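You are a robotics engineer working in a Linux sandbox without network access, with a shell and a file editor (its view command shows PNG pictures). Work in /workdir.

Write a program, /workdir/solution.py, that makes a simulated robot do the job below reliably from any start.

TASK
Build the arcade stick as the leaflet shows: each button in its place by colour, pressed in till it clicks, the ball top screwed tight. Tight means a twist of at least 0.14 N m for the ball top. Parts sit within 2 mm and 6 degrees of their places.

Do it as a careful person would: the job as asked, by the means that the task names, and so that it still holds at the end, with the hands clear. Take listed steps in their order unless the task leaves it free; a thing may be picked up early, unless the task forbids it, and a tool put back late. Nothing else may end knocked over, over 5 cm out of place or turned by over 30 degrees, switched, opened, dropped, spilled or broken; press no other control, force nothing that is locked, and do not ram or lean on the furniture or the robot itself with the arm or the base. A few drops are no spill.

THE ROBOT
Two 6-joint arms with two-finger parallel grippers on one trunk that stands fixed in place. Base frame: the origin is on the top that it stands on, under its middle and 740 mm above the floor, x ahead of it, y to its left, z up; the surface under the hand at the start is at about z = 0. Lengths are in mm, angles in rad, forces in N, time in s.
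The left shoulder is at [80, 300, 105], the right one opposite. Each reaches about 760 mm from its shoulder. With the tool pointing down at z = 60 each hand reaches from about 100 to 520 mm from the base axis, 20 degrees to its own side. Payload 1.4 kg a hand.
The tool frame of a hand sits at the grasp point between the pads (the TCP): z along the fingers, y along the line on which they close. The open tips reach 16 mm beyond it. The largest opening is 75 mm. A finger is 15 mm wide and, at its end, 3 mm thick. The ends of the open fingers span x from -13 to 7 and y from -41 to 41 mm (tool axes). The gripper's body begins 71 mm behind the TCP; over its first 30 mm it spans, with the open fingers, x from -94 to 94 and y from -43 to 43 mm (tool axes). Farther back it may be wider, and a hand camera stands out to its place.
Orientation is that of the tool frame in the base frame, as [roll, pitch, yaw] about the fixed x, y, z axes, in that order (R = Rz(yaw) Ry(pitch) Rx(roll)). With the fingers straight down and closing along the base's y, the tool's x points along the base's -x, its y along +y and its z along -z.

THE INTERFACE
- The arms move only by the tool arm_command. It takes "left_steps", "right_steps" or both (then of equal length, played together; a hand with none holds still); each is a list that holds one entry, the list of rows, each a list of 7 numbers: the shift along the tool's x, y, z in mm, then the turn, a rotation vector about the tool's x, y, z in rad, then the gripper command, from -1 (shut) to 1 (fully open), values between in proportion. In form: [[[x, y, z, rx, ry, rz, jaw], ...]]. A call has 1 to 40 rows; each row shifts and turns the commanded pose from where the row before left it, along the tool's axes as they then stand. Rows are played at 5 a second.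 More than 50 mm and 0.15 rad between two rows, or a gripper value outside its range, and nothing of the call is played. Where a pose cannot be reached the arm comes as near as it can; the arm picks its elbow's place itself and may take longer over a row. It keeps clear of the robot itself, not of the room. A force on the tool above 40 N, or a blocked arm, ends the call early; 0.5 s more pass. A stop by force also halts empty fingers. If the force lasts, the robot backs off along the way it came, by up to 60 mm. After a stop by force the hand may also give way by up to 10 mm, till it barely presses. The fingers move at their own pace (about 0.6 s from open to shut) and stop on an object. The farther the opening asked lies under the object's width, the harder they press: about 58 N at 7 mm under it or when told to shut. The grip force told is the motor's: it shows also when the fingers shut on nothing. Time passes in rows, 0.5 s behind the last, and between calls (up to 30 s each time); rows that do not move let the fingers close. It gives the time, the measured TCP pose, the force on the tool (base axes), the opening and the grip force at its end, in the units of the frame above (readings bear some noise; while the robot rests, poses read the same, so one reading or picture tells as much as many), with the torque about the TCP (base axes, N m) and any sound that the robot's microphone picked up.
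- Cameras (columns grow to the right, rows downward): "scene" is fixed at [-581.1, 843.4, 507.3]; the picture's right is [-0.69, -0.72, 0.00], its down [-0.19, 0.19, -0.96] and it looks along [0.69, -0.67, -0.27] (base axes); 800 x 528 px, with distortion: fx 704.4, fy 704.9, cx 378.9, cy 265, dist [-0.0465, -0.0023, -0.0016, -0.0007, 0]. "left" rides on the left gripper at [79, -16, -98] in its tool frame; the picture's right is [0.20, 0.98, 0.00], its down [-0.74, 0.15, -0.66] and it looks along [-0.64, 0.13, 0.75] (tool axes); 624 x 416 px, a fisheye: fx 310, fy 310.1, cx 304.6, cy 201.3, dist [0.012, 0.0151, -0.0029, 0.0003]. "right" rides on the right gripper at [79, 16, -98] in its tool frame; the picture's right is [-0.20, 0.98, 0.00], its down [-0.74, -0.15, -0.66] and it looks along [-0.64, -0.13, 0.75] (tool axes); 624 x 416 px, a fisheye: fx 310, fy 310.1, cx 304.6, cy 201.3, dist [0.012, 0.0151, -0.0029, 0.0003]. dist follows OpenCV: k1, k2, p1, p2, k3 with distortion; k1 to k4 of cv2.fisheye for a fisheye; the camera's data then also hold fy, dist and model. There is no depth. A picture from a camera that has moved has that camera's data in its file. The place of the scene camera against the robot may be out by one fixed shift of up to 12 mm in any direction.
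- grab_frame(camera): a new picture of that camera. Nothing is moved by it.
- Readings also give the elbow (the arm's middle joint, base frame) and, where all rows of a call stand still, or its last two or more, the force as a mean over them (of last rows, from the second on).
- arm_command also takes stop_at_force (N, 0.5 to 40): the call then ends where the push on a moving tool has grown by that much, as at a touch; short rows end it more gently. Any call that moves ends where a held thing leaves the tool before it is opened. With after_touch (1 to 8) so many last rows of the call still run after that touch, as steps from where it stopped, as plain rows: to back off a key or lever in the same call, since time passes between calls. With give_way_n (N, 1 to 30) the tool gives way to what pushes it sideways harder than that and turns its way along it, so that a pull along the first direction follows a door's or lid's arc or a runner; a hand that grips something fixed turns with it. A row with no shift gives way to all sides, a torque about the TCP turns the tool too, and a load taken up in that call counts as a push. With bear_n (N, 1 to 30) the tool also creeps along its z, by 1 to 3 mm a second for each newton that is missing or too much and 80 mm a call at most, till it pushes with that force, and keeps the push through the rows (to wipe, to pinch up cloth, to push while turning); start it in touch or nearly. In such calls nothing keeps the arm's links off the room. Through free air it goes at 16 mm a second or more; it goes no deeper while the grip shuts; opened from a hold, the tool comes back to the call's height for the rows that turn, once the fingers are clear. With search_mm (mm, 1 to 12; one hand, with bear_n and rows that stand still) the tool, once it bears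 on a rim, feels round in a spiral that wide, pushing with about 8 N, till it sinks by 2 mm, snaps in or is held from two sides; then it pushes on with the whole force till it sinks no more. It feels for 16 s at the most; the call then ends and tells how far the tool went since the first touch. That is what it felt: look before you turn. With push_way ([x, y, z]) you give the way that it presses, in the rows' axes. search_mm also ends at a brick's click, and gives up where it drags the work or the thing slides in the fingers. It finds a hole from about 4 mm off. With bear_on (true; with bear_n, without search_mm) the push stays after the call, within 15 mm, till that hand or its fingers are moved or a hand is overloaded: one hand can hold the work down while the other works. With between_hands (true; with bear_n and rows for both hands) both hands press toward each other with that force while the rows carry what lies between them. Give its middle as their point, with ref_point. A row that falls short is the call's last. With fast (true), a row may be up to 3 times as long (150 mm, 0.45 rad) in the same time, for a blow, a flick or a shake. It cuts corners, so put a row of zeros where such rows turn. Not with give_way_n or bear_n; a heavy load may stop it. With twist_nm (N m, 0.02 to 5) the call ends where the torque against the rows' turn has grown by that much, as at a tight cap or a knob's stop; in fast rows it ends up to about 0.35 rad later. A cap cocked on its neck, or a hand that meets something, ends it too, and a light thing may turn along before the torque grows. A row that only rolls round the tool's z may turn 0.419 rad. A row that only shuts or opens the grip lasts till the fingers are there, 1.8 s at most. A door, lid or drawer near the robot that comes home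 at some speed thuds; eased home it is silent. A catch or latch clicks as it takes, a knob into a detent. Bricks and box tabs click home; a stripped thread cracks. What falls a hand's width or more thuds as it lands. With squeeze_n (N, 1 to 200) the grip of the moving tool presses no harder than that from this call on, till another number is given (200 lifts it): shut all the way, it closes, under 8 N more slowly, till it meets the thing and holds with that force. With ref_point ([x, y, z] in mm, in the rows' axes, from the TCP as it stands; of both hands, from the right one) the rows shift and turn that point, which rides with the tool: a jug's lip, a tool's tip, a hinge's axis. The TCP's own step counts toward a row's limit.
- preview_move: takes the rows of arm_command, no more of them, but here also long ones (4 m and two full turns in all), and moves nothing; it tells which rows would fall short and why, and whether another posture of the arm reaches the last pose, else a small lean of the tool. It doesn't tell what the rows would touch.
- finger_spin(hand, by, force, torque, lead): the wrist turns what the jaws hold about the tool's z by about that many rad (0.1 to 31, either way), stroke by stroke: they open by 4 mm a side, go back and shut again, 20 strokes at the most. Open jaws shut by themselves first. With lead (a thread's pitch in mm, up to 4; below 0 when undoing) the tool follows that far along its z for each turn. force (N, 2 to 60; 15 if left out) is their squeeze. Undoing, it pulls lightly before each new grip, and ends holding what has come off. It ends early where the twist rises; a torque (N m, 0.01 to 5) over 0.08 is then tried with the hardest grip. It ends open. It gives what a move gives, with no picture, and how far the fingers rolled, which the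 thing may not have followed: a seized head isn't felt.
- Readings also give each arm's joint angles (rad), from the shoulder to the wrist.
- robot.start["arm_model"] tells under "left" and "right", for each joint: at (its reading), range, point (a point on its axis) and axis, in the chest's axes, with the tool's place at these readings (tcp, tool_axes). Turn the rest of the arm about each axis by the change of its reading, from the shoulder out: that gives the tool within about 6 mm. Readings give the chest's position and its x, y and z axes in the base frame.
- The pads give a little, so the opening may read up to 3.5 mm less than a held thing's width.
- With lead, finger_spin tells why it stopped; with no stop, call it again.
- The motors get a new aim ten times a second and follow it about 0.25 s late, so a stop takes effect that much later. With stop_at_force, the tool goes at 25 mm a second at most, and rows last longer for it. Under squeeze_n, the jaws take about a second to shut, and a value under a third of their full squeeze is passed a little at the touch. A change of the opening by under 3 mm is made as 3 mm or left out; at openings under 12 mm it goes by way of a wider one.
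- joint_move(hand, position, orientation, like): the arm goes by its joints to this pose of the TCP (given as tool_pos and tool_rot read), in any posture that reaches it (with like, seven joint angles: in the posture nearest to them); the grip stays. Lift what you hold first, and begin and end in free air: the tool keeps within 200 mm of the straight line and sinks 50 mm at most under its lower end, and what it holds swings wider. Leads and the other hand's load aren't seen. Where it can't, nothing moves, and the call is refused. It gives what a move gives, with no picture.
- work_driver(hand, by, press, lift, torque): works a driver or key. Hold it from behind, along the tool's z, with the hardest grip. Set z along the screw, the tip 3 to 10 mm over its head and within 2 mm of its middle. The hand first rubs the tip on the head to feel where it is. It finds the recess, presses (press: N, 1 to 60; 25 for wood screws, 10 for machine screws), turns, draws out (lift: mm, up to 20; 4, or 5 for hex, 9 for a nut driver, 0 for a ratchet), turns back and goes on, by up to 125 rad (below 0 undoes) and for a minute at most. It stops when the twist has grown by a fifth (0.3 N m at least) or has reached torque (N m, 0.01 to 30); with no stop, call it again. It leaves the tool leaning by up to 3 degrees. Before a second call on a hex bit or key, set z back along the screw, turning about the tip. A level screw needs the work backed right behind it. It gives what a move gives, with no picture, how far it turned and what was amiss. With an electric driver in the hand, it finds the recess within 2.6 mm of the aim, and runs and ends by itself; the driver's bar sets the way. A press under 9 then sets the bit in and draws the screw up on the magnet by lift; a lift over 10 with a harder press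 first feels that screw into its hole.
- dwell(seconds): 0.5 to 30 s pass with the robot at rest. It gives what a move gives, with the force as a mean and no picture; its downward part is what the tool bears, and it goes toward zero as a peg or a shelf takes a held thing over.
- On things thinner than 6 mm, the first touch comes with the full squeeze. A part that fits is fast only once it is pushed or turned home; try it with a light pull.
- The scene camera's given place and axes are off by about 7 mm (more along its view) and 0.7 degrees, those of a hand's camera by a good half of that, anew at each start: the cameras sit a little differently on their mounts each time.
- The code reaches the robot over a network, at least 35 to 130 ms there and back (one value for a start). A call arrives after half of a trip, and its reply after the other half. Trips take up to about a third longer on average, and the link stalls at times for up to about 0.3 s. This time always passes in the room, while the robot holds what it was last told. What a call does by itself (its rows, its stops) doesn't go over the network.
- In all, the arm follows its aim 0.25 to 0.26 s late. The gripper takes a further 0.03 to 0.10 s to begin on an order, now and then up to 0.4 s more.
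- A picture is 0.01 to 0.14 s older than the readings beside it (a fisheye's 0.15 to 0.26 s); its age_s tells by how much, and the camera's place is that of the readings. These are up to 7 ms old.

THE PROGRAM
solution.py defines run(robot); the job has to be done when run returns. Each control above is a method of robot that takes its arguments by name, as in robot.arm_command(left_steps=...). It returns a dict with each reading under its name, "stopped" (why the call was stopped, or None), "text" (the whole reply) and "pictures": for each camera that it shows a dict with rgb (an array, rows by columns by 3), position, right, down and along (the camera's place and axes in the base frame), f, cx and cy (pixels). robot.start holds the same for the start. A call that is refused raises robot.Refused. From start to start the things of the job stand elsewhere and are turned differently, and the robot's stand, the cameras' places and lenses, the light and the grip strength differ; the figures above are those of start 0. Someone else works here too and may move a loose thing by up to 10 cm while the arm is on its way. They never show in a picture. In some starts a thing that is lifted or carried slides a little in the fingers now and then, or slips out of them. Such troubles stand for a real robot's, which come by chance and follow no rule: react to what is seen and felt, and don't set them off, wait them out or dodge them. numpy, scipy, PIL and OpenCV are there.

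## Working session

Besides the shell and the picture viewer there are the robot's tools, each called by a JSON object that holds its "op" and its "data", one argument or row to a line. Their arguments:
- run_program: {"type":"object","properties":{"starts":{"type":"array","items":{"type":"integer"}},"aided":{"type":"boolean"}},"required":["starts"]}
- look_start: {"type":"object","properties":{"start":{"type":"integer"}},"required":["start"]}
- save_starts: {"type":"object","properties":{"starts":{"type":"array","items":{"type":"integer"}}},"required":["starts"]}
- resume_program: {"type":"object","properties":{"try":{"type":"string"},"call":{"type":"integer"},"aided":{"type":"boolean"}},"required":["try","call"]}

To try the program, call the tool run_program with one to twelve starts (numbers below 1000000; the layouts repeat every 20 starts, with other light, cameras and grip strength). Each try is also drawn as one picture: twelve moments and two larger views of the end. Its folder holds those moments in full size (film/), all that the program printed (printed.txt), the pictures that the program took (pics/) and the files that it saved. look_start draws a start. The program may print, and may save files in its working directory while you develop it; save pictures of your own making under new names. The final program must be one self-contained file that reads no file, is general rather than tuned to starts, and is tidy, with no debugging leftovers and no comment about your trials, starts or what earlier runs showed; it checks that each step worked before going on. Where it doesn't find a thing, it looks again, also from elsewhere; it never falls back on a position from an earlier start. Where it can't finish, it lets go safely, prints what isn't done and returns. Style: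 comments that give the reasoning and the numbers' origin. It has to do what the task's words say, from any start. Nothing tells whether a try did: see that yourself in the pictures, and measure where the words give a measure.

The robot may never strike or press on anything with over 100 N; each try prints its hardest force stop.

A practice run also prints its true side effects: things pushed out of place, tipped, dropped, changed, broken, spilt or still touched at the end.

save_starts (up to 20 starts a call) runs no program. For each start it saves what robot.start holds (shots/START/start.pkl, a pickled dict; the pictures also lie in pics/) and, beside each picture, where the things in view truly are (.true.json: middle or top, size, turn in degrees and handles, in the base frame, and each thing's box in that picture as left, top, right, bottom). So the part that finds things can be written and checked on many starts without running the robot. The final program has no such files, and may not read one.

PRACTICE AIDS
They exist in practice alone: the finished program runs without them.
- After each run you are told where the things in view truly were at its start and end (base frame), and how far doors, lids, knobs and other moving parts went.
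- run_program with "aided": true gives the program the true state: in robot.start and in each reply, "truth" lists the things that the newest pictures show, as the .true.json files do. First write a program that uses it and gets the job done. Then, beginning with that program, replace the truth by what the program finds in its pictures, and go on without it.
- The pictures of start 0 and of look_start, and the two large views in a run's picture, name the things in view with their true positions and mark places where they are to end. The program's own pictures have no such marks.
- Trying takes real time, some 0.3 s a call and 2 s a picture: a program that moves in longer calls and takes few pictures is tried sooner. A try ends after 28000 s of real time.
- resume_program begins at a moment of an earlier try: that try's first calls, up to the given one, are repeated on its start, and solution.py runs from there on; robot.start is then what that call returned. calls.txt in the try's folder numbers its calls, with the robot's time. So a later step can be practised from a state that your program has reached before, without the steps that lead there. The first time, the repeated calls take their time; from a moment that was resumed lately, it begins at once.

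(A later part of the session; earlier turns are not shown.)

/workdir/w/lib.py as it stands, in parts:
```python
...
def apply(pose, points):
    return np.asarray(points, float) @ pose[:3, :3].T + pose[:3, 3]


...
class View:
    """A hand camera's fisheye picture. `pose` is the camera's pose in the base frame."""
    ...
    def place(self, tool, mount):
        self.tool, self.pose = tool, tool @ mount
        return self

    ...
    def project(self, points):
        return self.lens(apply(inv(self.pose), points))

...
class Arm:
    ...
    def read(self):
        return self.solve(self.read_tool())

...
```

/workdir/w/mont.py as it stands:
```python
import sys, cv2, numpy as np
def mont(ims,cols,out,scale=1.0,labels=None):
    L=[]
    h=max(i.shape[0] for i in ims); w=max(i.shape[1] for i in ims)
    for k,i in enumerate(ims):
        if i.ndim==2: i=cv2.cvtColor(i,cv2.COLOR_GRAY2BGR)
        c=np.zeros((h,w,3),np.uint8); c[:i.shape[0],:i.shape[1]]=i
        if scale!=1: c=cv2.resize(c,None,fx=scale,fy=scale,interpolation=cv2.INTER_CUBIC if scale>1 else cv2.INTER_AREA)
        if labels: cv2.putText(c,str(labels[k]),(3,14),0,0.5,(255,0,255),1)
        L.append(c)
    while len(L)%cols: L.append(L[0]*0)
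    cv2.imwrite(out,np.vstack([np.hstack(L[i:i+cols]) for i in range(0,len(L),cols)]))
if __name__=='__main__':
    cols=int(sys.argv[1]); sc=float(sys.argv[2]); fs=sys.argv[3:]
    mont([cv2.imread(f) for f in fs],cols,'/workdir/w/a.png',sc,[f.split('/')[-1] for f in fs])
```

{"op": "run_program", "data": {
  "starts": [0,10,13],
  "aided": true
}}

```text
start 0: the program ran to its end; ended at 197 s after 124 calls; force stops 0; side effects: none; picture: runs/006_start0/film.png
truly, at the start (base frame, mm): dust washer middle [245.0, 206.0, 12.0], turned -90.0 degrees; teal button middle [497.0, 108.0, 19.0], turned -38.0 degrees; yellow button middle [379.0, -302.0, 20.0], turned 8.0 degrees; red button middle [320.0, 256.0, 20.0], turned 73.0 degrees; purple button middle [305.0, -204.0, 20.0], turned -90.0 degrees; red button middle [451.0, -229.0, 20.0], turned -147.0 degrees; purple button middle [488.0, 242.0, 20.0], turned 60.0 degrees; yellow button middle [240.0, -348.0, 18.0], turned -6.0 degrees; teal button middle [403.0, 187.0, 20.0], turned 64.0 degrees; small white button middle [388.0, 244.0, 20.0], turned -18.0 degrees; small white button middle [547.0, -372.0, 16.0], turned -42.0 degrees; ball top middle [370.0, -204.0, 21.0], turned -90.0 degrees; microfibre cloth middle [335.0, 462.0, 15.0], its own corners [[419.0, 430.0, 9.0], [357.0, 485.0, 1.0], [215.0, 510.0, 1.0], [357.0, 359.0, 1.0]], 26% lying open; arcade stick case middle [350.0, -14.0, 48.0], turned -90.0 degrees; arcade kit mat middle [350.0, -14.0, 7.0], turned -90.0 degrees; arcade stick leaflet middle [625.0, -14.0, 133.0], turned -90.0 degrees
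truly, at the end (base frame, mm): dust washer middle [245.0, 206.0, 12.0], turned -90.0 degrees; teal button middle [497.0, 108.0, 19.0], turned -38.0 degrees; yellow button middle [379.0, -302.0, 20.0], turned 8.0 degrees; red button middle [320.0, 256.0, 20.0], turned 73.0 degrees; purple button middle [305.0, -204.0, 20.0], turned -90.0 degrees; red button middle [451.0, -229.0, 20.0], turned -147.0 degrees; purple button middle [488.0, 242.0, 20.0], turned 60.0 degrees; yellow button middle [240.0, -348.0, 18.0], turned -6.0 degrees; teal button middle [403.0, 187.0, 20.0], turned 64.0 degrees; small white button middle [388.0, 244.0, 20.0], turned -18.0 degrees; small white button middle [547.0, -372.0, 16.0], turned -42.0 degrees; ball top middle [370.0, -204.0, 21.0], turned -90.0 degrees; microfibre cloth middle [335.0, 462.0, 15.0], its own corners [[419.0, 430.0, 9.0], [357.0, 485.0, 1.0], [215.0, 510.0, 1.0], [357.0, 359.0, 1.0]], 26% lying open

start 10: the program ran to its end; ended at 172 s after 107 calls; force stops 0; side effects: none; picture: runs/006_start10/film.png
truly, at the start (base frame, mm): shaft sleeve middle [196.0, 152.0, 6.0], turned 86.0 degrees; dust washer middle [245.0, 206.0, 12.0], turned -90.0 degrees; teal button middle [465.0, 166.0, 20.0], turned 50.0 degrees; yellow button middle [373.0, -312.0, 20.0], turned -143.0 degrees; red button middle [283.0, 290.0, 20.0], turned 87.0 degrees; purple button middle [305.0, -204.0, 20.0], turned -90.0 degrees; red button middle [496.0, -233.0, 19.0], turned 144.0 degrees; purple button middle [504.0, 247.0, 18.0], turned -21.0 degrees; yellow button middle [241.0, -320.0, 20.0], turned -107.0 degrees; teal button middle [385.0, 175.0, 20.0], turned 84.0 degrees; small white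 button middle [385.0, 266.0, 20.0], turned 168.0 degrees; small white button middle [456.0, -364.0, 13.0], turned -85.0 degrees; ball top middle [370.0, -204.0, 21.0], turned -90.0 degrees; microfibre cloth middle [335.0, 462.0, 15.0], its own corners [[419.0, 430.0, 9.0], [357.0, 485.0, 1.0], [215.0, 510.0, 1.0], [357.0, 359.0, 1.0]], 26% lying open; arcade stick case middle [350.0, -14.0, 48.0], turned -90.0 degrees; arcade kit mat middle [350.0, -14.0, 7.0], turned -90.0 degrees
truly, at the end (base frame, mm): shaft sleeve middle [196.0, 152.0, 6.0], turned 86.0 degrees; dust washer middle [245.0, 206.0, 12.0], turned -90.0 degrees; teal button middle [465.0, 166.0, 20.0], turned 50.0 degrees; yellow button middle [373.0, -312.0, 20.0], turned -143.0 degrees; red button middle [283.0, 290.0, 20.0], turned 87.0 degrees; purple button middle [305.0, -204.0, 20.0], turned -90.0 degrees; red button middle [496.0, -233.0, 19.0], turned 144.0 degrees; purple button middle [504.0, 247.0, 18.0], turned -21.0 degrees; yellow button middle [241.0, -320.0, 20.0], turned -107.0 degrees; teal button middle [385.0, 175.0, 20.0], turned 84.0 degrees; small white button middle [385.0, 266.0, 20.0], turned 168.0 degrees; small white button middle [456.0, -364.0, 13.0], turned -85.0 degrees; ball top middle [370.0, -204.0, 21.0], turned -90.0 degrees; microfibre cloth middle [335.0, 462.0, 15.0], its own corners [[419.0, 430.0, 9.0], [357.0, 485.0, 1.0], [215.0, 510.0, 1.0], [357.0, 359.0, 1.0]], 26% lying open; arcade stick case middle [350.0, -14.0, 48.0], turned -90.0 degrees; arcade kit mat middle [350.0, -14.0, 7.0], turned -90.0 degrees
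Traceback (most recent call last):
  File "solution.py", line 640, in run
    if a.reaches(shifted(U,10*UP)): travel(a,U,110); a.look()
                                    ~~~~~~^^^^^^^^^
  File "solution.py", line 593, in travel
    arm.play(arm.spaced([arm.motors_for(a),arm.motors_for(b)],40)); arm.settle(T)
                                                                    ~~~~~~~~~~^^^
  File "solution.py", line 372, in settle
    raise Trouble(f"the {self.name} arm was stopped on its way")
<run_path>.Trouble: the right arm was stopped on its way

start 13: the program ran to its end; ended at 202 s after 133 calls; force stops 0; side effects: none; picture: runs/006_start13/film.png
truly, at the start (base frame, mm): shaft sleeve middle [324.0, 203.0, 17.0], turned 26.0 degrees; dust washer middle [245.0, 256.0, 12.0], turned -90.0 degrees; teal button middle [430.0, 226.0, 20.0], turned -90.0 degrees; yellow button middle [370.0, -219.0, 20.0], turned -90.0 degrees; red button middle [261.0, 331.0, 20.0], turned 11.0 degrees; purple button middle [305.0, -154.0, 20.0], turned -90.0 degrees; red button middle [435.0, -154.0, 20.0], turned -90.0 degrees; purple button middle [468.0, 304.0, 20.0], turned -100.0 degrees; yellow button middle [249.0, -248.0, 20.0], turned -90.0 degrees; teal button middle [365.0, 226.0, 20.0], turned -90.0 degrees; small white button middle [370.0, 320.0, 20.0], turned -17.0 degrees; small white button middle [421.0, -248.0, 20.0], turned 87.0 degrees; ball top middle [370.0, -154.0, 21.0], turned -90.0 degrees; microfibre cloth middle [335.0, 512.0, 15.0], its own corners [[419.0, 480.0, 9.0], [357.0, 535.0, 1.0], [215.0, 560.0, 1.0], [357.0, 409.0, 1.0]], 26% lying open; arcade stick case middle [350.0, 36.0, 48.0], turned -90.0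 degrees; arcade kit mat middle [350.0, 36.0, 7.0], turned -90.0 degrees
truly, at the end (base frame, mm): shaft sleeve middle [300.0, 260.0, 10.0], turned 25.0 degrees; dust washer middle [245.0, 256.0, 12.0], turned -90.0 degrees; teal button middle [430.0, 226.0, 20.0], turned -90.0 degrees; yellow button middle [370.0, -219.0, 20.0], turned -90.0 degrees; red button middle [261.0, 331.0, 20.0], turned 11.0 degrees; purple button middle [305.0, -154.0, 20.0], turned -90.0 degrees; red button middle [435.0, -154.0, 20.0], turned -90.0 degrees; purple button middle [468.0, 304.0, 20.0], turned -100.0 degrees; yellow button middle [249.0, -248.0, 20.0], turned -90.0 degrees; teal button middle [365.0, 226.0, 20.0], turned -90.0 degrees; small white button middle [370.0, 320.0, 20.0], turned -17.0 degrees; small white button middle [421.0, -248.0, 20.0], turned 87.0 degrees; ball top middle [370.0, -154.0, 21.0], turned -90.0 degrees; microfibre cloth middle [335.0, 512.0, 15.0], its own corners [[419.0, 480.0, 9.0], [357.0, 535.0, 1.0], [215.0, 560.0, 1.0], [357.0, 409.0, 1.0]], 26% lying open
```

```bash
cd /workdir; grep -v '^ \[' runs/006_start13/dev.txt | grep -v '\[\[' | paste - - | cut -c1-200
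```

```text
[0 0s] True	[0 0s] True
[4 5s] sight left None	[6 7s] sight left None
[8 8s] sight left (182, np.float64(0.9333333333333333))	[8 8s] [ 0.  0. -0.] [ 0. -0. -0.] [335.45  37.23  56.  ]
[10 10s] sight left (659, np.float64(0.9850523168908819))	[10 10s] [-5.49  5.44 -0.17] [-0.99 -0.25 -0.43] [340.43  36.94  56.  ]
[12 11s] sight left (808, np.float64(0.9853658536585366))	[12 11s] [-0.12  0.07 -1.66] [-0.3  -0.39 -0.07] [339.07  37.99  56.  ]
[14 13s] sight left (721, np.float64(0.9351491569390402))	[14 13s] [ 1.64  1.27 -2.91] [-0.38 -0.3  -0.25] [338.73  37.83  56.  ]
[16 16s] sight left (704, np.float64(0.9238845144356955))	[16 16s] [-0.23 -2.9  -1.51] [0.51 0.13 0.  ] [338.43  37.02  56.  ]
[18 19s] sight left (725, np.float64(0.964095744680851))	[18 19s] [-0.22 -0.01 -1.07] [-0.13 -0.1  -0.05] [338.48  36.65  56.  ]
[20 22s] sight left (745, np.float64(0.9920106524633822))	[20 22s] [-0.1  -0.96  0.42] [ 0.08 -0.02  0.11] [338.31  36.36  56.  ]
[22 24s] sight left (671, np.float64(0.9217032967032966))	[22 24s] [-0.34  0.77 -0.54] [-0.12 -0.06  0.2 ] [338.4   36.25  56.  ]
[25 28s] sight right None	[27 31s] sight right None
[29 33s] sight right None	[31 36s] sight right (464, np.float64(0.7318611987381703))
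[31 36s] [  6.37 -12.89   3.08] [-0.41  1.98 -0.06] [340.91  38.16  56.  ]	[33 39s] sight right (663, np.float64(0.8588082901554405))
[33 39s] [ 2.09 -2.67 -0.3 ] [-0.1  -0.06  0.08] [341.27  38.97  56.  ]	[35 41s] sight right (676, np.float64(0.9260273972602739))
[35 41s] [ 4.68 -1.32 -0.11] [ 0.49 -0.42  0.2 ] [341.89  40.84  56.  ]	[37 45s] sight right (632, np.float64(0.8777777777777778))
[37 45s] [-3.79  0.08 -3.33] [-0.   -0.72  0.05] [342.24  41.44  56.  ]	[39 47s] sight right (735, np.float64(0.9423076923076923))
[39 47s] [-1.82 -1.52 -1.2 ] [0.2  0.86 0.15] [342.27  41.53  56.  ]	[41 51s] sight right (683, np.float64(0.9082446808510638))
[41 51s] [-0.41  1.3   0.23] [-0.27 -0.3   0.19] [342.29  41.65  56.  ]	[43 53s] sight right (579, np.float64(0.8403483309143687))
[43 53s] [ 0.07  0.06 -0.3 ] [ 0.1  -0.06 -0.16] [342.36  41.75  56.  ]	[89 94s] sight left (662, np.float64(0.9807407407407407))
[89 94s] [ 1.23 -0.64  1.49] [-0.12  0.17  0.21] [342.33  41.45  56.  ]	[92 96s] sight left (598, np.float64(0.9723577235772358))
[92 97s] [ 0.55 -1.55  1.42] [0.08 0.25 0.1 ] [342.65  40.79  56.  ]	[95 100s] sight left (532, np.float64(0.9516994633273703))
[95 100s] [ 0.27  1.03 -0.95] [-0.05 -0.07 -0.01] [342.45  40.86  56.  ]	
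```

```bash
cd /workdir/w; grep '>' ../runs/006_start*/dev.txt | cut -c1-420; cat > dv.py <<'EOF'
import pickle,cv2,numpy as np,glob
from mont import mont
import lib
np.set_printoptions(precision=2,suppress=True,linewidth=200)
def load(run):
    D=pickle.load(open(f'/workdir/runs/{run}/dev.pkl','rb'))
    for v in D['views']: v['file']=f"/workdir/runs/{run}/pics/{v['n']+D.get('n0',0):03d}_{v['h']}.png"; v['run']=run
    D['by']={v['n']:v for v in D['views']}
    return D
def img(v): return cv2.imread(v['file'])
def view(v): return lib.View(dict(v['pic'],rgb=img(v)[:,:,::-1]),v['opening']).place(v['tool'],v['mount'])
def crop(im,uv,r,s):
    c=cv2.getRectSubPix(im,(2*r,2*r),(float(round(uv[0]))-.5,float(round(uv[1]))-.5)); return cv2.resize(c,None,fx=s,fy=s,interpolation=cv2.INTER_CUBIC)
EOF
python3 -c "
from dv import *
D=load('006_start13')
print([(v['n'],v['tag'][0],[t['centre'] for t in v['truth'] if 'sleeve' in t['name']]) for v in D['views'] if v['h']=='left' and v['n']>44][:8])
D=load('006_start0')
mont([img(v) for v in D['views'] if v['tag']=='survey'],4,'a.png',0.7)
ims=[]
for run in ('006_start0','006_start10','006_start13'):
  D=load(run); seen=set()
  for v in D['views']:
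    if isinstance(v['tag'],tuple) and (run=='006_start0' or 'white' in v['tag'][0] or 'sleeve' in v['tag'][0]):
        k=(v['tag'][0],v['h'])
        if k in seen or (run!='006_start0' and k==('small white button','left')): continue
        seen.add(k); c=np.array([t for t in D['start']['truth'] if 'case' in t['name']][0]['centre'])
        ims.append(crop(img(v),view(v).project(v['tag'][1]['centre']+(D['case'][:3,3]-c)*[1,1,0]),50,3))
    if v['tag']=='shaft' and run=='006_start0': ims.append(crop(img(v),view(v).project(lib.apply(D['case'],lib.SHAFT+[0,0,15])),50,3))
mont(ims[:18],6,'b.png')
"
```

```text
../runs/006_start10/dev.txt:[107 114s]    > arm_command {} [241.1, -315.1, 72.2] F [-0.2, -0.2, 0.1] M [0.0, 0.02, 0.02] w 74.9 0.2 ["right hand out of reach, approached as far as the arm can: row 5 (row 5: the arm would meet the robot's body; short by 3.0 mm and 0.017 rad)"] 
../runs/006_start10/dev.txt:<run_path>.Trouble: the right arm was stopped on its way
[(47, 'shaft sleeve', [[300.0, 260.0, 10.0]]), (50, 'shaft sleeve', [[300.0, 260.0, 10.0]]), (53, 'dust washer', [[300.0, 260.0, 10.0]]), (56, 'dust washer', [[300.0, 260.0, 10.0]]), (59, 'teal button', [[300.0, 260.0, 10.0]]), (62, 'teal button', [[300.0, 260.0, 10.0]]), (65, 'red button', [[300.0, 260.0, 10.0]]), (68, 'red button', [[300.0, 260.0, 10.0]])][ WARN:0@0.346] global loadsave.cpp:275 findDecoder imread_('/workdir/runs/006_start0/pics/004_left.png'): can't open/read file: check file path/integrity
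[ WARN:0@0.346] global loadsave.cpp:275 findDecoder imread_('/workdir/runs/006_start0/pics/006_left.png'): can't open/read file: check file path/integrity
[ WARN:0@0.346] global loadsave.cpp:275 findDecoder imread_('/workdir/runs/006_start0/pics/008_left.png'): can't open/read file: check file path/integrity
[ WARN:0@0.346] global loadsave.cpp:275 findDecoder imread_('/workdir/runs/006_start0/pics/010_left.png'): can't open/read file: check file path/integrity
[ WARN:0@0.358] global loadsave.cpp:275 findDecoder imread_('/workdir/runs/006_start0/pics/025_right.png'): can't open/read file: check file path/integrity
[ WARN:0@0.358] global loadsave.cpp:275 findDecoder imread_('/workdir/runs/006_start0/pics/027_right.png'): can't open/read file: check file path/integrity
[ WARN:0@0.358] global loadsave.cpp:275 findDecoder imread_('/workdir/runs/006_start0/pics/029_right.png'): can't open/read file: check file path/integrity
[ WARN:0@0.358] global loadsave.cpp:275 findDecoder imread_('/workdir/runs/006_start0/pics/031_right.png'): can't open/read file: check file path/integrity
Traceback (most recent call last):
  File "<string>", line 6, in <module>
    mont([img(v) for v in D['views'] if v['tag']=='survey'],4,'a.png',0.7)
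    ~~~~^^^^^^^^^^^^^^^^^^^^^^^^^^^^^^^^^^^^^^^^^^^^^^^^^^^^^^^^^^^^^^^^^^
  File "/workdir/w/mont.py", line 4, in mont
    h=max(i.shape[0] for i in ims); w=max(i.shape[1] for i in ims)
  File "/workdir/w/mont.py", line 4, in <genexpr>
    h=max(i.shape[0] for i in ims); w=max(i.shape[1] for i in ims)
          ^^^^^^^
AttributeError: 'NoneType' object has no attribute 'shape'
```

```bash
cd /workdir/w; ls ../runs/006_start0/pics | grep png | tr '\n' ' '; df -h /workdir | tail -1; du -sh ../runs; python3 -c "
from dv import *
D=load('006_start0'); print([v['n'] for v in D['views']])
D=load('006_start13'); print([(v['n'],[t['centre'] for t in v['truth'] if 'sleeve' in t['name']]) for v in D['views'] if v['n']<50][-5:]); print([(c[0],c[3]['left_tool_pos']) for c in D['calls'] if 43<c[0]<51])"
```

```text
000_left.png 000_right.png 000_scene.png 005_left.png 007_left.png 009_left.png 012_left.png 014_left.png 016_left.png 019_left.png 021_left.png 024_left.png 026_left.png 030_right.png 033_right.png 035_right.png 037_right.png 040_right.png 042_right.png 045_right.png 047_right.png 050_right.png 052_right.png 058_left.png 061_left.png 065_left.png 069_left.png 072_left.png 076_left.png 080_left.png 083_left.png 087_left.png 090_left.png 094_left.png 097_left.png 101_left.png 104_left.png 108_left.png 113_right.png 116_right.png 120_right.png 123_right.png 126_right.png 130_right.png 133_right.png 137_right.png 140_right.png 144_right.png 147_right.png /dev/vda        252G  2.0G   80G   3% /
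568M	../runs
[4, 6, 8, 10, 12, 14, 16, 18, 20, 22, 25, 27, 29, 31, 33, 35, 37, 39, 41, 43, 47, 50, 53, 56, 59, 62, 65, 68, 71, 74, 77, 80, 83, 86, 89, 93, 96, 99, 102, 105, 108, 111, 114, 117, 120, 123]
[(37, [[324.0, 203.0, 17.0]]), (39, [[324.0, 203.0, 17.0]]), (41, [[324.0, 203.0, 17.0]]), (43, [[324.0, 203.0, 17.0]]), (47, [[300.0, 260.0, 10.0]])]
[(44, [319.3, 439.0, 254.8]), (45, [333.5, 195.1, 118.4]), (46, [334.5, 194.2, 77.8]), (48, [332.3, 195.6, 110.0]), (49, [329.0, 195.9, 68.8])]
```

```bash
cd /workdir/w; python3 - <<'EOF'
s=open('dv.py').read()
s=s.replace("""    for v in D['views']: v['file']=f"/workdir/runs/{run}/pics/{v['n']+D.get('n0',0):03d}_{v['h']}.png"; v['run']=run""","""    fs=sorted([f for f in glob.glob(f'/workdir/runs/{run}/pics/*.png') if 'scene' not in f],key=lambda f:int(f.split('/')[-1].split('_')[0]))
    for v,f in zip(D['views'],fs[len(fs)-len(D['views']):]): v['file']=f; v['run']=run""")
open('dv.py','w').write(s)
EOF
python3 -c "
from dv import *
D=load('006_start0')
mont([img(v) for v in D['views'] if v['tag']=='survey'],4,'a.png',0.7)
ims=[]
for run in ('006_start0','006_start10','006_start13'):
  D=load(run); seen=set()
  for v in D['views']:
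    if isinstance(v['tag'],tuple) and (run=='006_start0' or 'white' in v['tag'][0] or 'sleeve' in v['tag'][0]):
        k=(v['tag'][0],v['h'])
        if k in seen or (run!='006_start0' and k==('small white button','left')): continue
        seen.add(k); c=np.array([t for t in D['start']['truth'] if 'case' in t['name']][0]['centre'])
        ims.append(crop(img(v),view(v).project(v['tag'][1]['centre']+(D['case'][:3,3]-c)*[1,1,0]),50,3))
    if v['tag']=='shaft' and run=='006_start0': ims.append(crop(img(v),view(v).project(lib.apply(D['case'],lib.SHAFT+[0,0,15])),50,3))
mont(ims[:18],6,'b.png')
"
```

```text
(no output)
```

View /workdir/w/b.png

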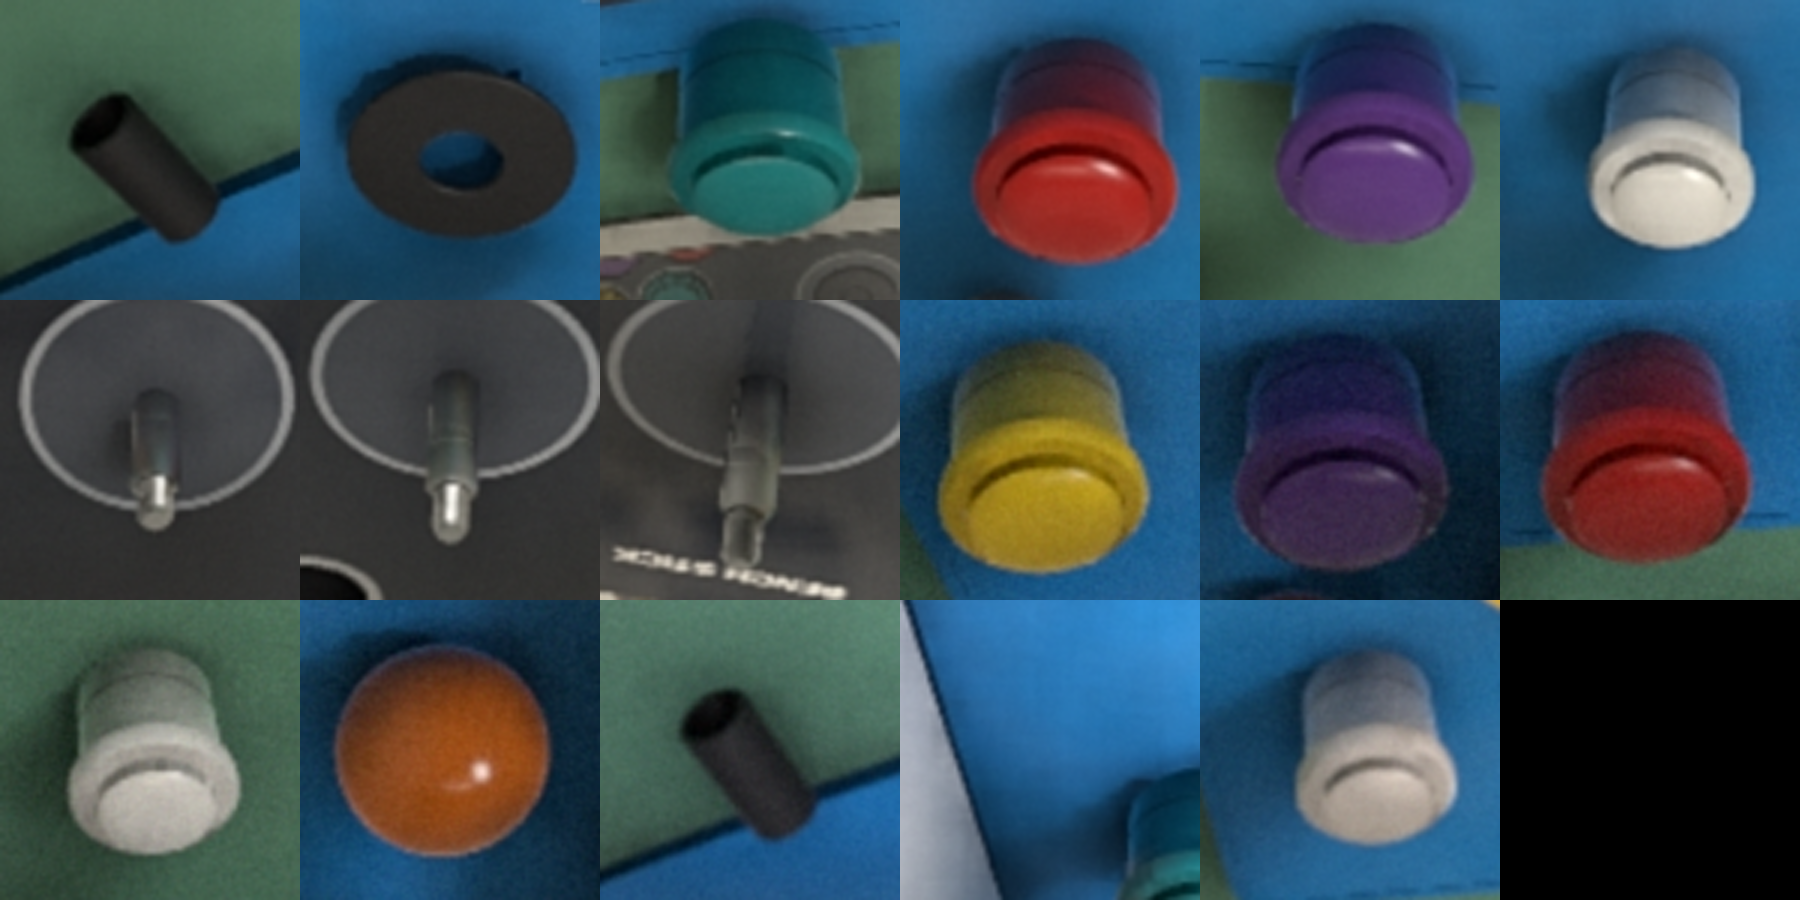

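View /workdir/w/a.png

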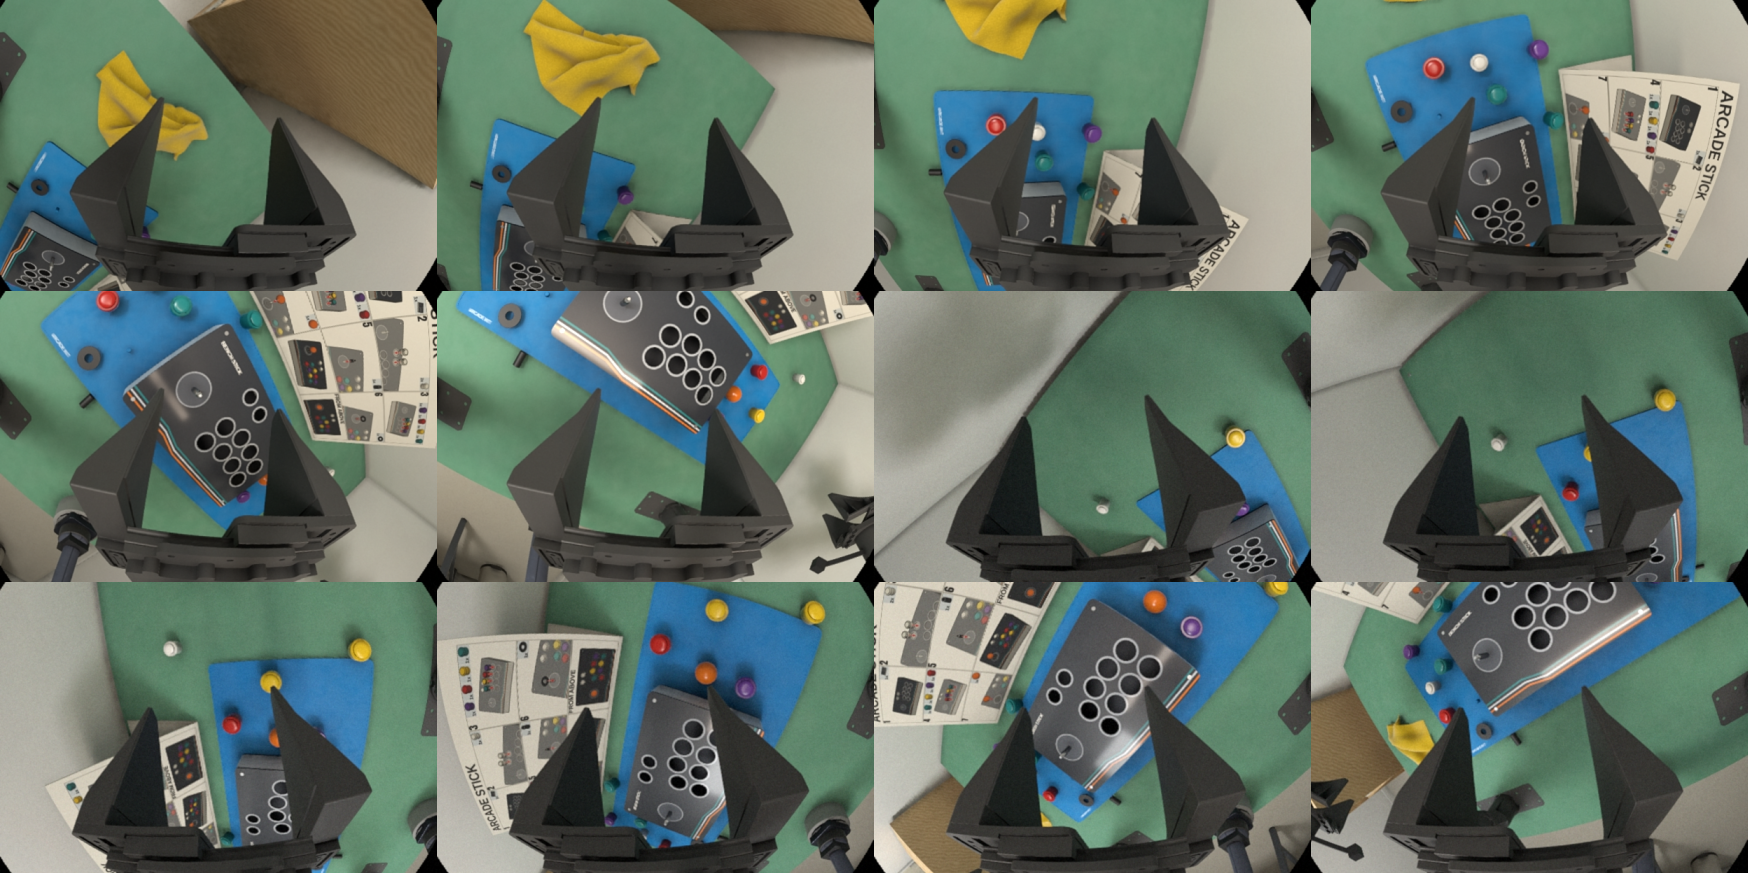

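```bash
cd /workdir && ls . src w runs && cat build.py && cat src/10_geometry.py src/20_view.py
```

```text
.:
build.py
pics
runs
shots
solution.py
src
start0
w

runs:
002_start1
003_start1
004_start1
004_start13
004_start4
005_start0
005_start13
005_start15
006_start0
006_start10
006_start13

src:
10_geometry.py
20_view.py
30_arm.py
40_case.py

w:
V.npy
__pycache__
a.png
a1.py
a2.py
a3.py
a4.py
a5.py
a6.py
b.png
cam.py
devhook.py
dv.py
exp.py
exp2.py
expbase.py
fit_004_start1.pkl
fit_004_start13.pkl
fit_004_start4.pkl
kin.py
lib.py
mont.py
mosaic.png
pan.py
scenes.png
import glob,sys
src='\n\n'.join(open(f).read() for f in sorted(glob.glob('/workdir/src/[0-9]*.py')))
open('/workdir/w/lib.py','w').write(src)
if len(sys.argv)>1:
    extra='' if sys.argv[1]=='final' else '\n\n'+open('/workdir/w/devhook.py').read()+''.join('\n\n'+open(f'/workdir/w/{a}.py').read() for a in sys.argv[1:])
    open('/workdir/solution.py','w').write(src+extra)
import cv2
import numpy as np
from scipy.spatial.transform import Rotation

# --------------------------------------------------------------------------------------------------
# Geometry. Poses are 4 x 4 matrices, lengths are mm and angles rad.
# --------------------------------------------------------------------------------------------------
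X, Y, UP = np.eye(3)
DOWNWARD = np.diag([-1.0, 1.0, -1.0])  # the tool's axes with the fingers straight down
inv, norm = np.linalg.inv, np.linalg.norm


def unit(v):
    return v / np.maximum(norm(v, axis=-1, keepdims=True), 1e-9)


def rot(vector):
    return cv2.Rodrigues(np.asarray(vector, float))[0]


def frame(rotation=np.eye(3), place=(0, 0, 0)):
    pose = np.eye(4)
    pose[:3, :3], pose[:3, 3] = rotation, place
    return pose


def apply(pose, points):
    return np.asarray(points, float) @ pose[:3, :3].T + pose[:3, 3]


def shifted(pose, shift):
    return frame(pose[:3, :3], pose[:3, 3] + shift)


def twist(step):
    """The pose that a shift and a rotation vector stand for."""
    return frame(rot(step[3:6]), step[:3])


def step_between(a, b):
    """The shift and rotation vector, in a's axes, that lead from pose a to pose b."""
    step = inv(a) @ b
    return np.r_[step[:3, 3], Rotation.from_matrix(step[:3, :3]).as_rotvec()]


def angle_between(a, b):
    return np.arctan2(norm(np.cross(a, b)), np.dot(a, b))


def tilt_to(axis):
    """The least rotation that takes UP to the axis."""
    return rot(unit(np.cross(UP, axis) + 1e-8 * X) * angle_between(UP, axis))


def level(heading):
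    heading = np.asarray(heading, float)
    return np.stack([np.cos(heading), np.sin(heading), 0 * heading], -1)


def circle(count):
    return level(np.arange(count) * 2 * np.pi / count)
# --------------------------------------------------------------------------------------------------
# Pictures, and the fit of known edges to them
# --------------------------------------------------------------------------------------------------
class View:
    """A hand camera's fisheye picture. `pose` is the camera's pose in the base frame."""

    def __init__(self, picture, opening):
        self.rgb = cv2.GaussianBlur(np.asarray(picture["rgb"], np.float32), (0, 0), 0.7)
        self.focal = np.array([picture["f"], picture.get("fy", picture["f"])], float)
        self.centre = np.array([picture["cx"], picture["cy"]], float)
        self.bending = np.r_[np.asarray(picture["dist"], float)[3::-1], 1.0]
        self.size = np.array(self.rgb.shape[1::-1])
        self.opening = opening
        self.pose = self.tool = np.eye(4)

    def place(self, tool, mount):
        self.tool, self.pose = tool, tool @ mount
        return self

    def lens(self, points):
        """Pixels of points given in the camera's axes."""
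        off = np.maximum(np.hypot(points[..., 0], points[..., 1]), 1e-9)
        angle = np.arctan2(off, points[..., 2])
        bent = angle * np.polyval(self.bending, np.minimum(angle, 1.5) ** 2)
        return points[..., :2] * (bent / off)[..., None] * self.focal + self.centre

    def project(self, points):
        return self.lens(apply(inv(self.pose), points))

    def rays(self, pixels):
        flat = (np.asarray(pixels, float) - self.centre) / self.focal
        angle = bent = norm(flat, axis=-1, keepdims=True)
        for _ in range(5):
            angle = bent / np.polyval(self.bending, angle ** 2)
        return np.concatenate([unit(flat) * np.sin(angle), np.cos(angle)], -1) @ self.pose[:3, :3].T

    def on_level(self, pixels, height):
        """Where the pixels' rays meet a level plane; very far away for rays that do not fall."""
        rays = self.rays(pixels)
        return self.pose[:3, 3] + rays * (height - self.pose[2, 3]) / np.minimum(rays[..., 2:], -1e-3)

    def inside(self, pixels, border=3):
        return np.all((pixels >= border) & (pixels < self.size - 1 - border), -1)


def sample(image, pixels):
    pixels = np.asarray(pixels, np.float32)
    return cv2.remap(image, pixels[..., 0], pixels[..., 1], cv2.INTER_CUBIC, borderMode=cv2.BORDER_REPLICATE)


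def brighter(before, after):
    return after.max(-1) - before.max(-1)


def whiter(before, after):
    return after.min(-1) - before.min(-1)


def find_edges(view, pixels, normals, reach, contrast):
    """How far along each normal the best edge lies (px), and its contrast; nearer edges are preferred."""
    offsets = np.arange(-reach - 1, reach + 1.01, 0.5)
    colours = sample(view.rgb, pixels[:, None] + offsets[None, :, None] * normals[:, None])
    strength, offsets = contrast(colours[:, :-4], colours[:, 4:]), offsets[2:-2]
    best = np.argmax(strength * (1 - 0.5 * (offsets / reach) ** 2), 1).clip(1, len(offsets) - 2)
    low, peak, high = (strength[np.arange(len(best)), best + k] for k in (-1, 0, 1))
    vertex = np.clip(0.5 * (low - high) / np.minimum(low - 2 * peak + high, -1e-6), -1, 1)
    return offsets[best] + 0.5 * vertex, peak


class Fit:
    """Fits the pose of a rigid thing, in the camera's axes, to the edges of one picture.

    edges(pose) gives, in the thing's own axes, the points of its visible edges, their tangents and
    the side that they face, and the contrast function that is high across them. `spread` tells how far
    (mm and rad, along the guess's axes) the pose may lie from the guess; `reaches` are the search
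    lengths (px) of the rounds.
    """
    LEAST_CONTRAST = 10  # grey levels over two pixels, about three times the cameras' grain
    EDGE_ERROR = 0.8     # px; more than one edge's scatter, since neighbouring edges err together

    def __init__(self, view, edges, guess, spread, reaches, start=None):
        self.pose = guess if start is None else start
        self.found, self.share = 0, 0.0
        prior = np.diag(np.asarray(spread, float) ** -2)
        self.knowledge = np.zeros((6, 6))
        for reach in reaches:
            points, tangents, facing, contrast = edges(self.pose)
            if len(points) < 8:
                self.found, self.share = 0, 0.0
                return
            pixels = view.lens(apply(self.pose, points))
            normals = unit(view.lens(apply(self.pose, points + 0.05 * tangents)) - pixels)[:, ::-1] * [-1, 1]
            outward = view.lens(apply(self.pose, points + 0.05 * facing)) - pixels
            normals *= np.sign(np.sum(normals * outward, 1))[:, None]
            offsets, strength = find_edges(view, pixels, normals, reach, contrast)
            seen = pixels + offsets[:, None] * normals
            usable = (strength > self.LEAST_CONTRAST) & view.inside(pixels)

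            def misses(pose):
                return np.sum((view.lens(apply(pose, points)) - seen) * normals, 1)

            for _ in range(3):
                miss = misses(self.pose)
                slope = np.stack([misses(self.pose @ twist(d)) - miss for d in 1e-4 * np.eye(6)], 1) / 1e-4
                weight = usable / (1 + (miss / (0.3 * reach)) ** 2) ** 2 / self.EDGE_ERROR ** 2
                self.knowledge = slope.T @ (slope * weight[:, None])
                pull = slope.T @ (weight * miss) + prior @ step_between(guess, self.pose)
                self.pose = self.pose @ twist(-np.linalg.solve(self.knowledge + prior, pull))
            self.found = int(np.sum(usable & (np.abs(misses(self.pose)) < 1)))
            self.share = self.found / max(np.sum(view.inside(pixels)), 1)
```

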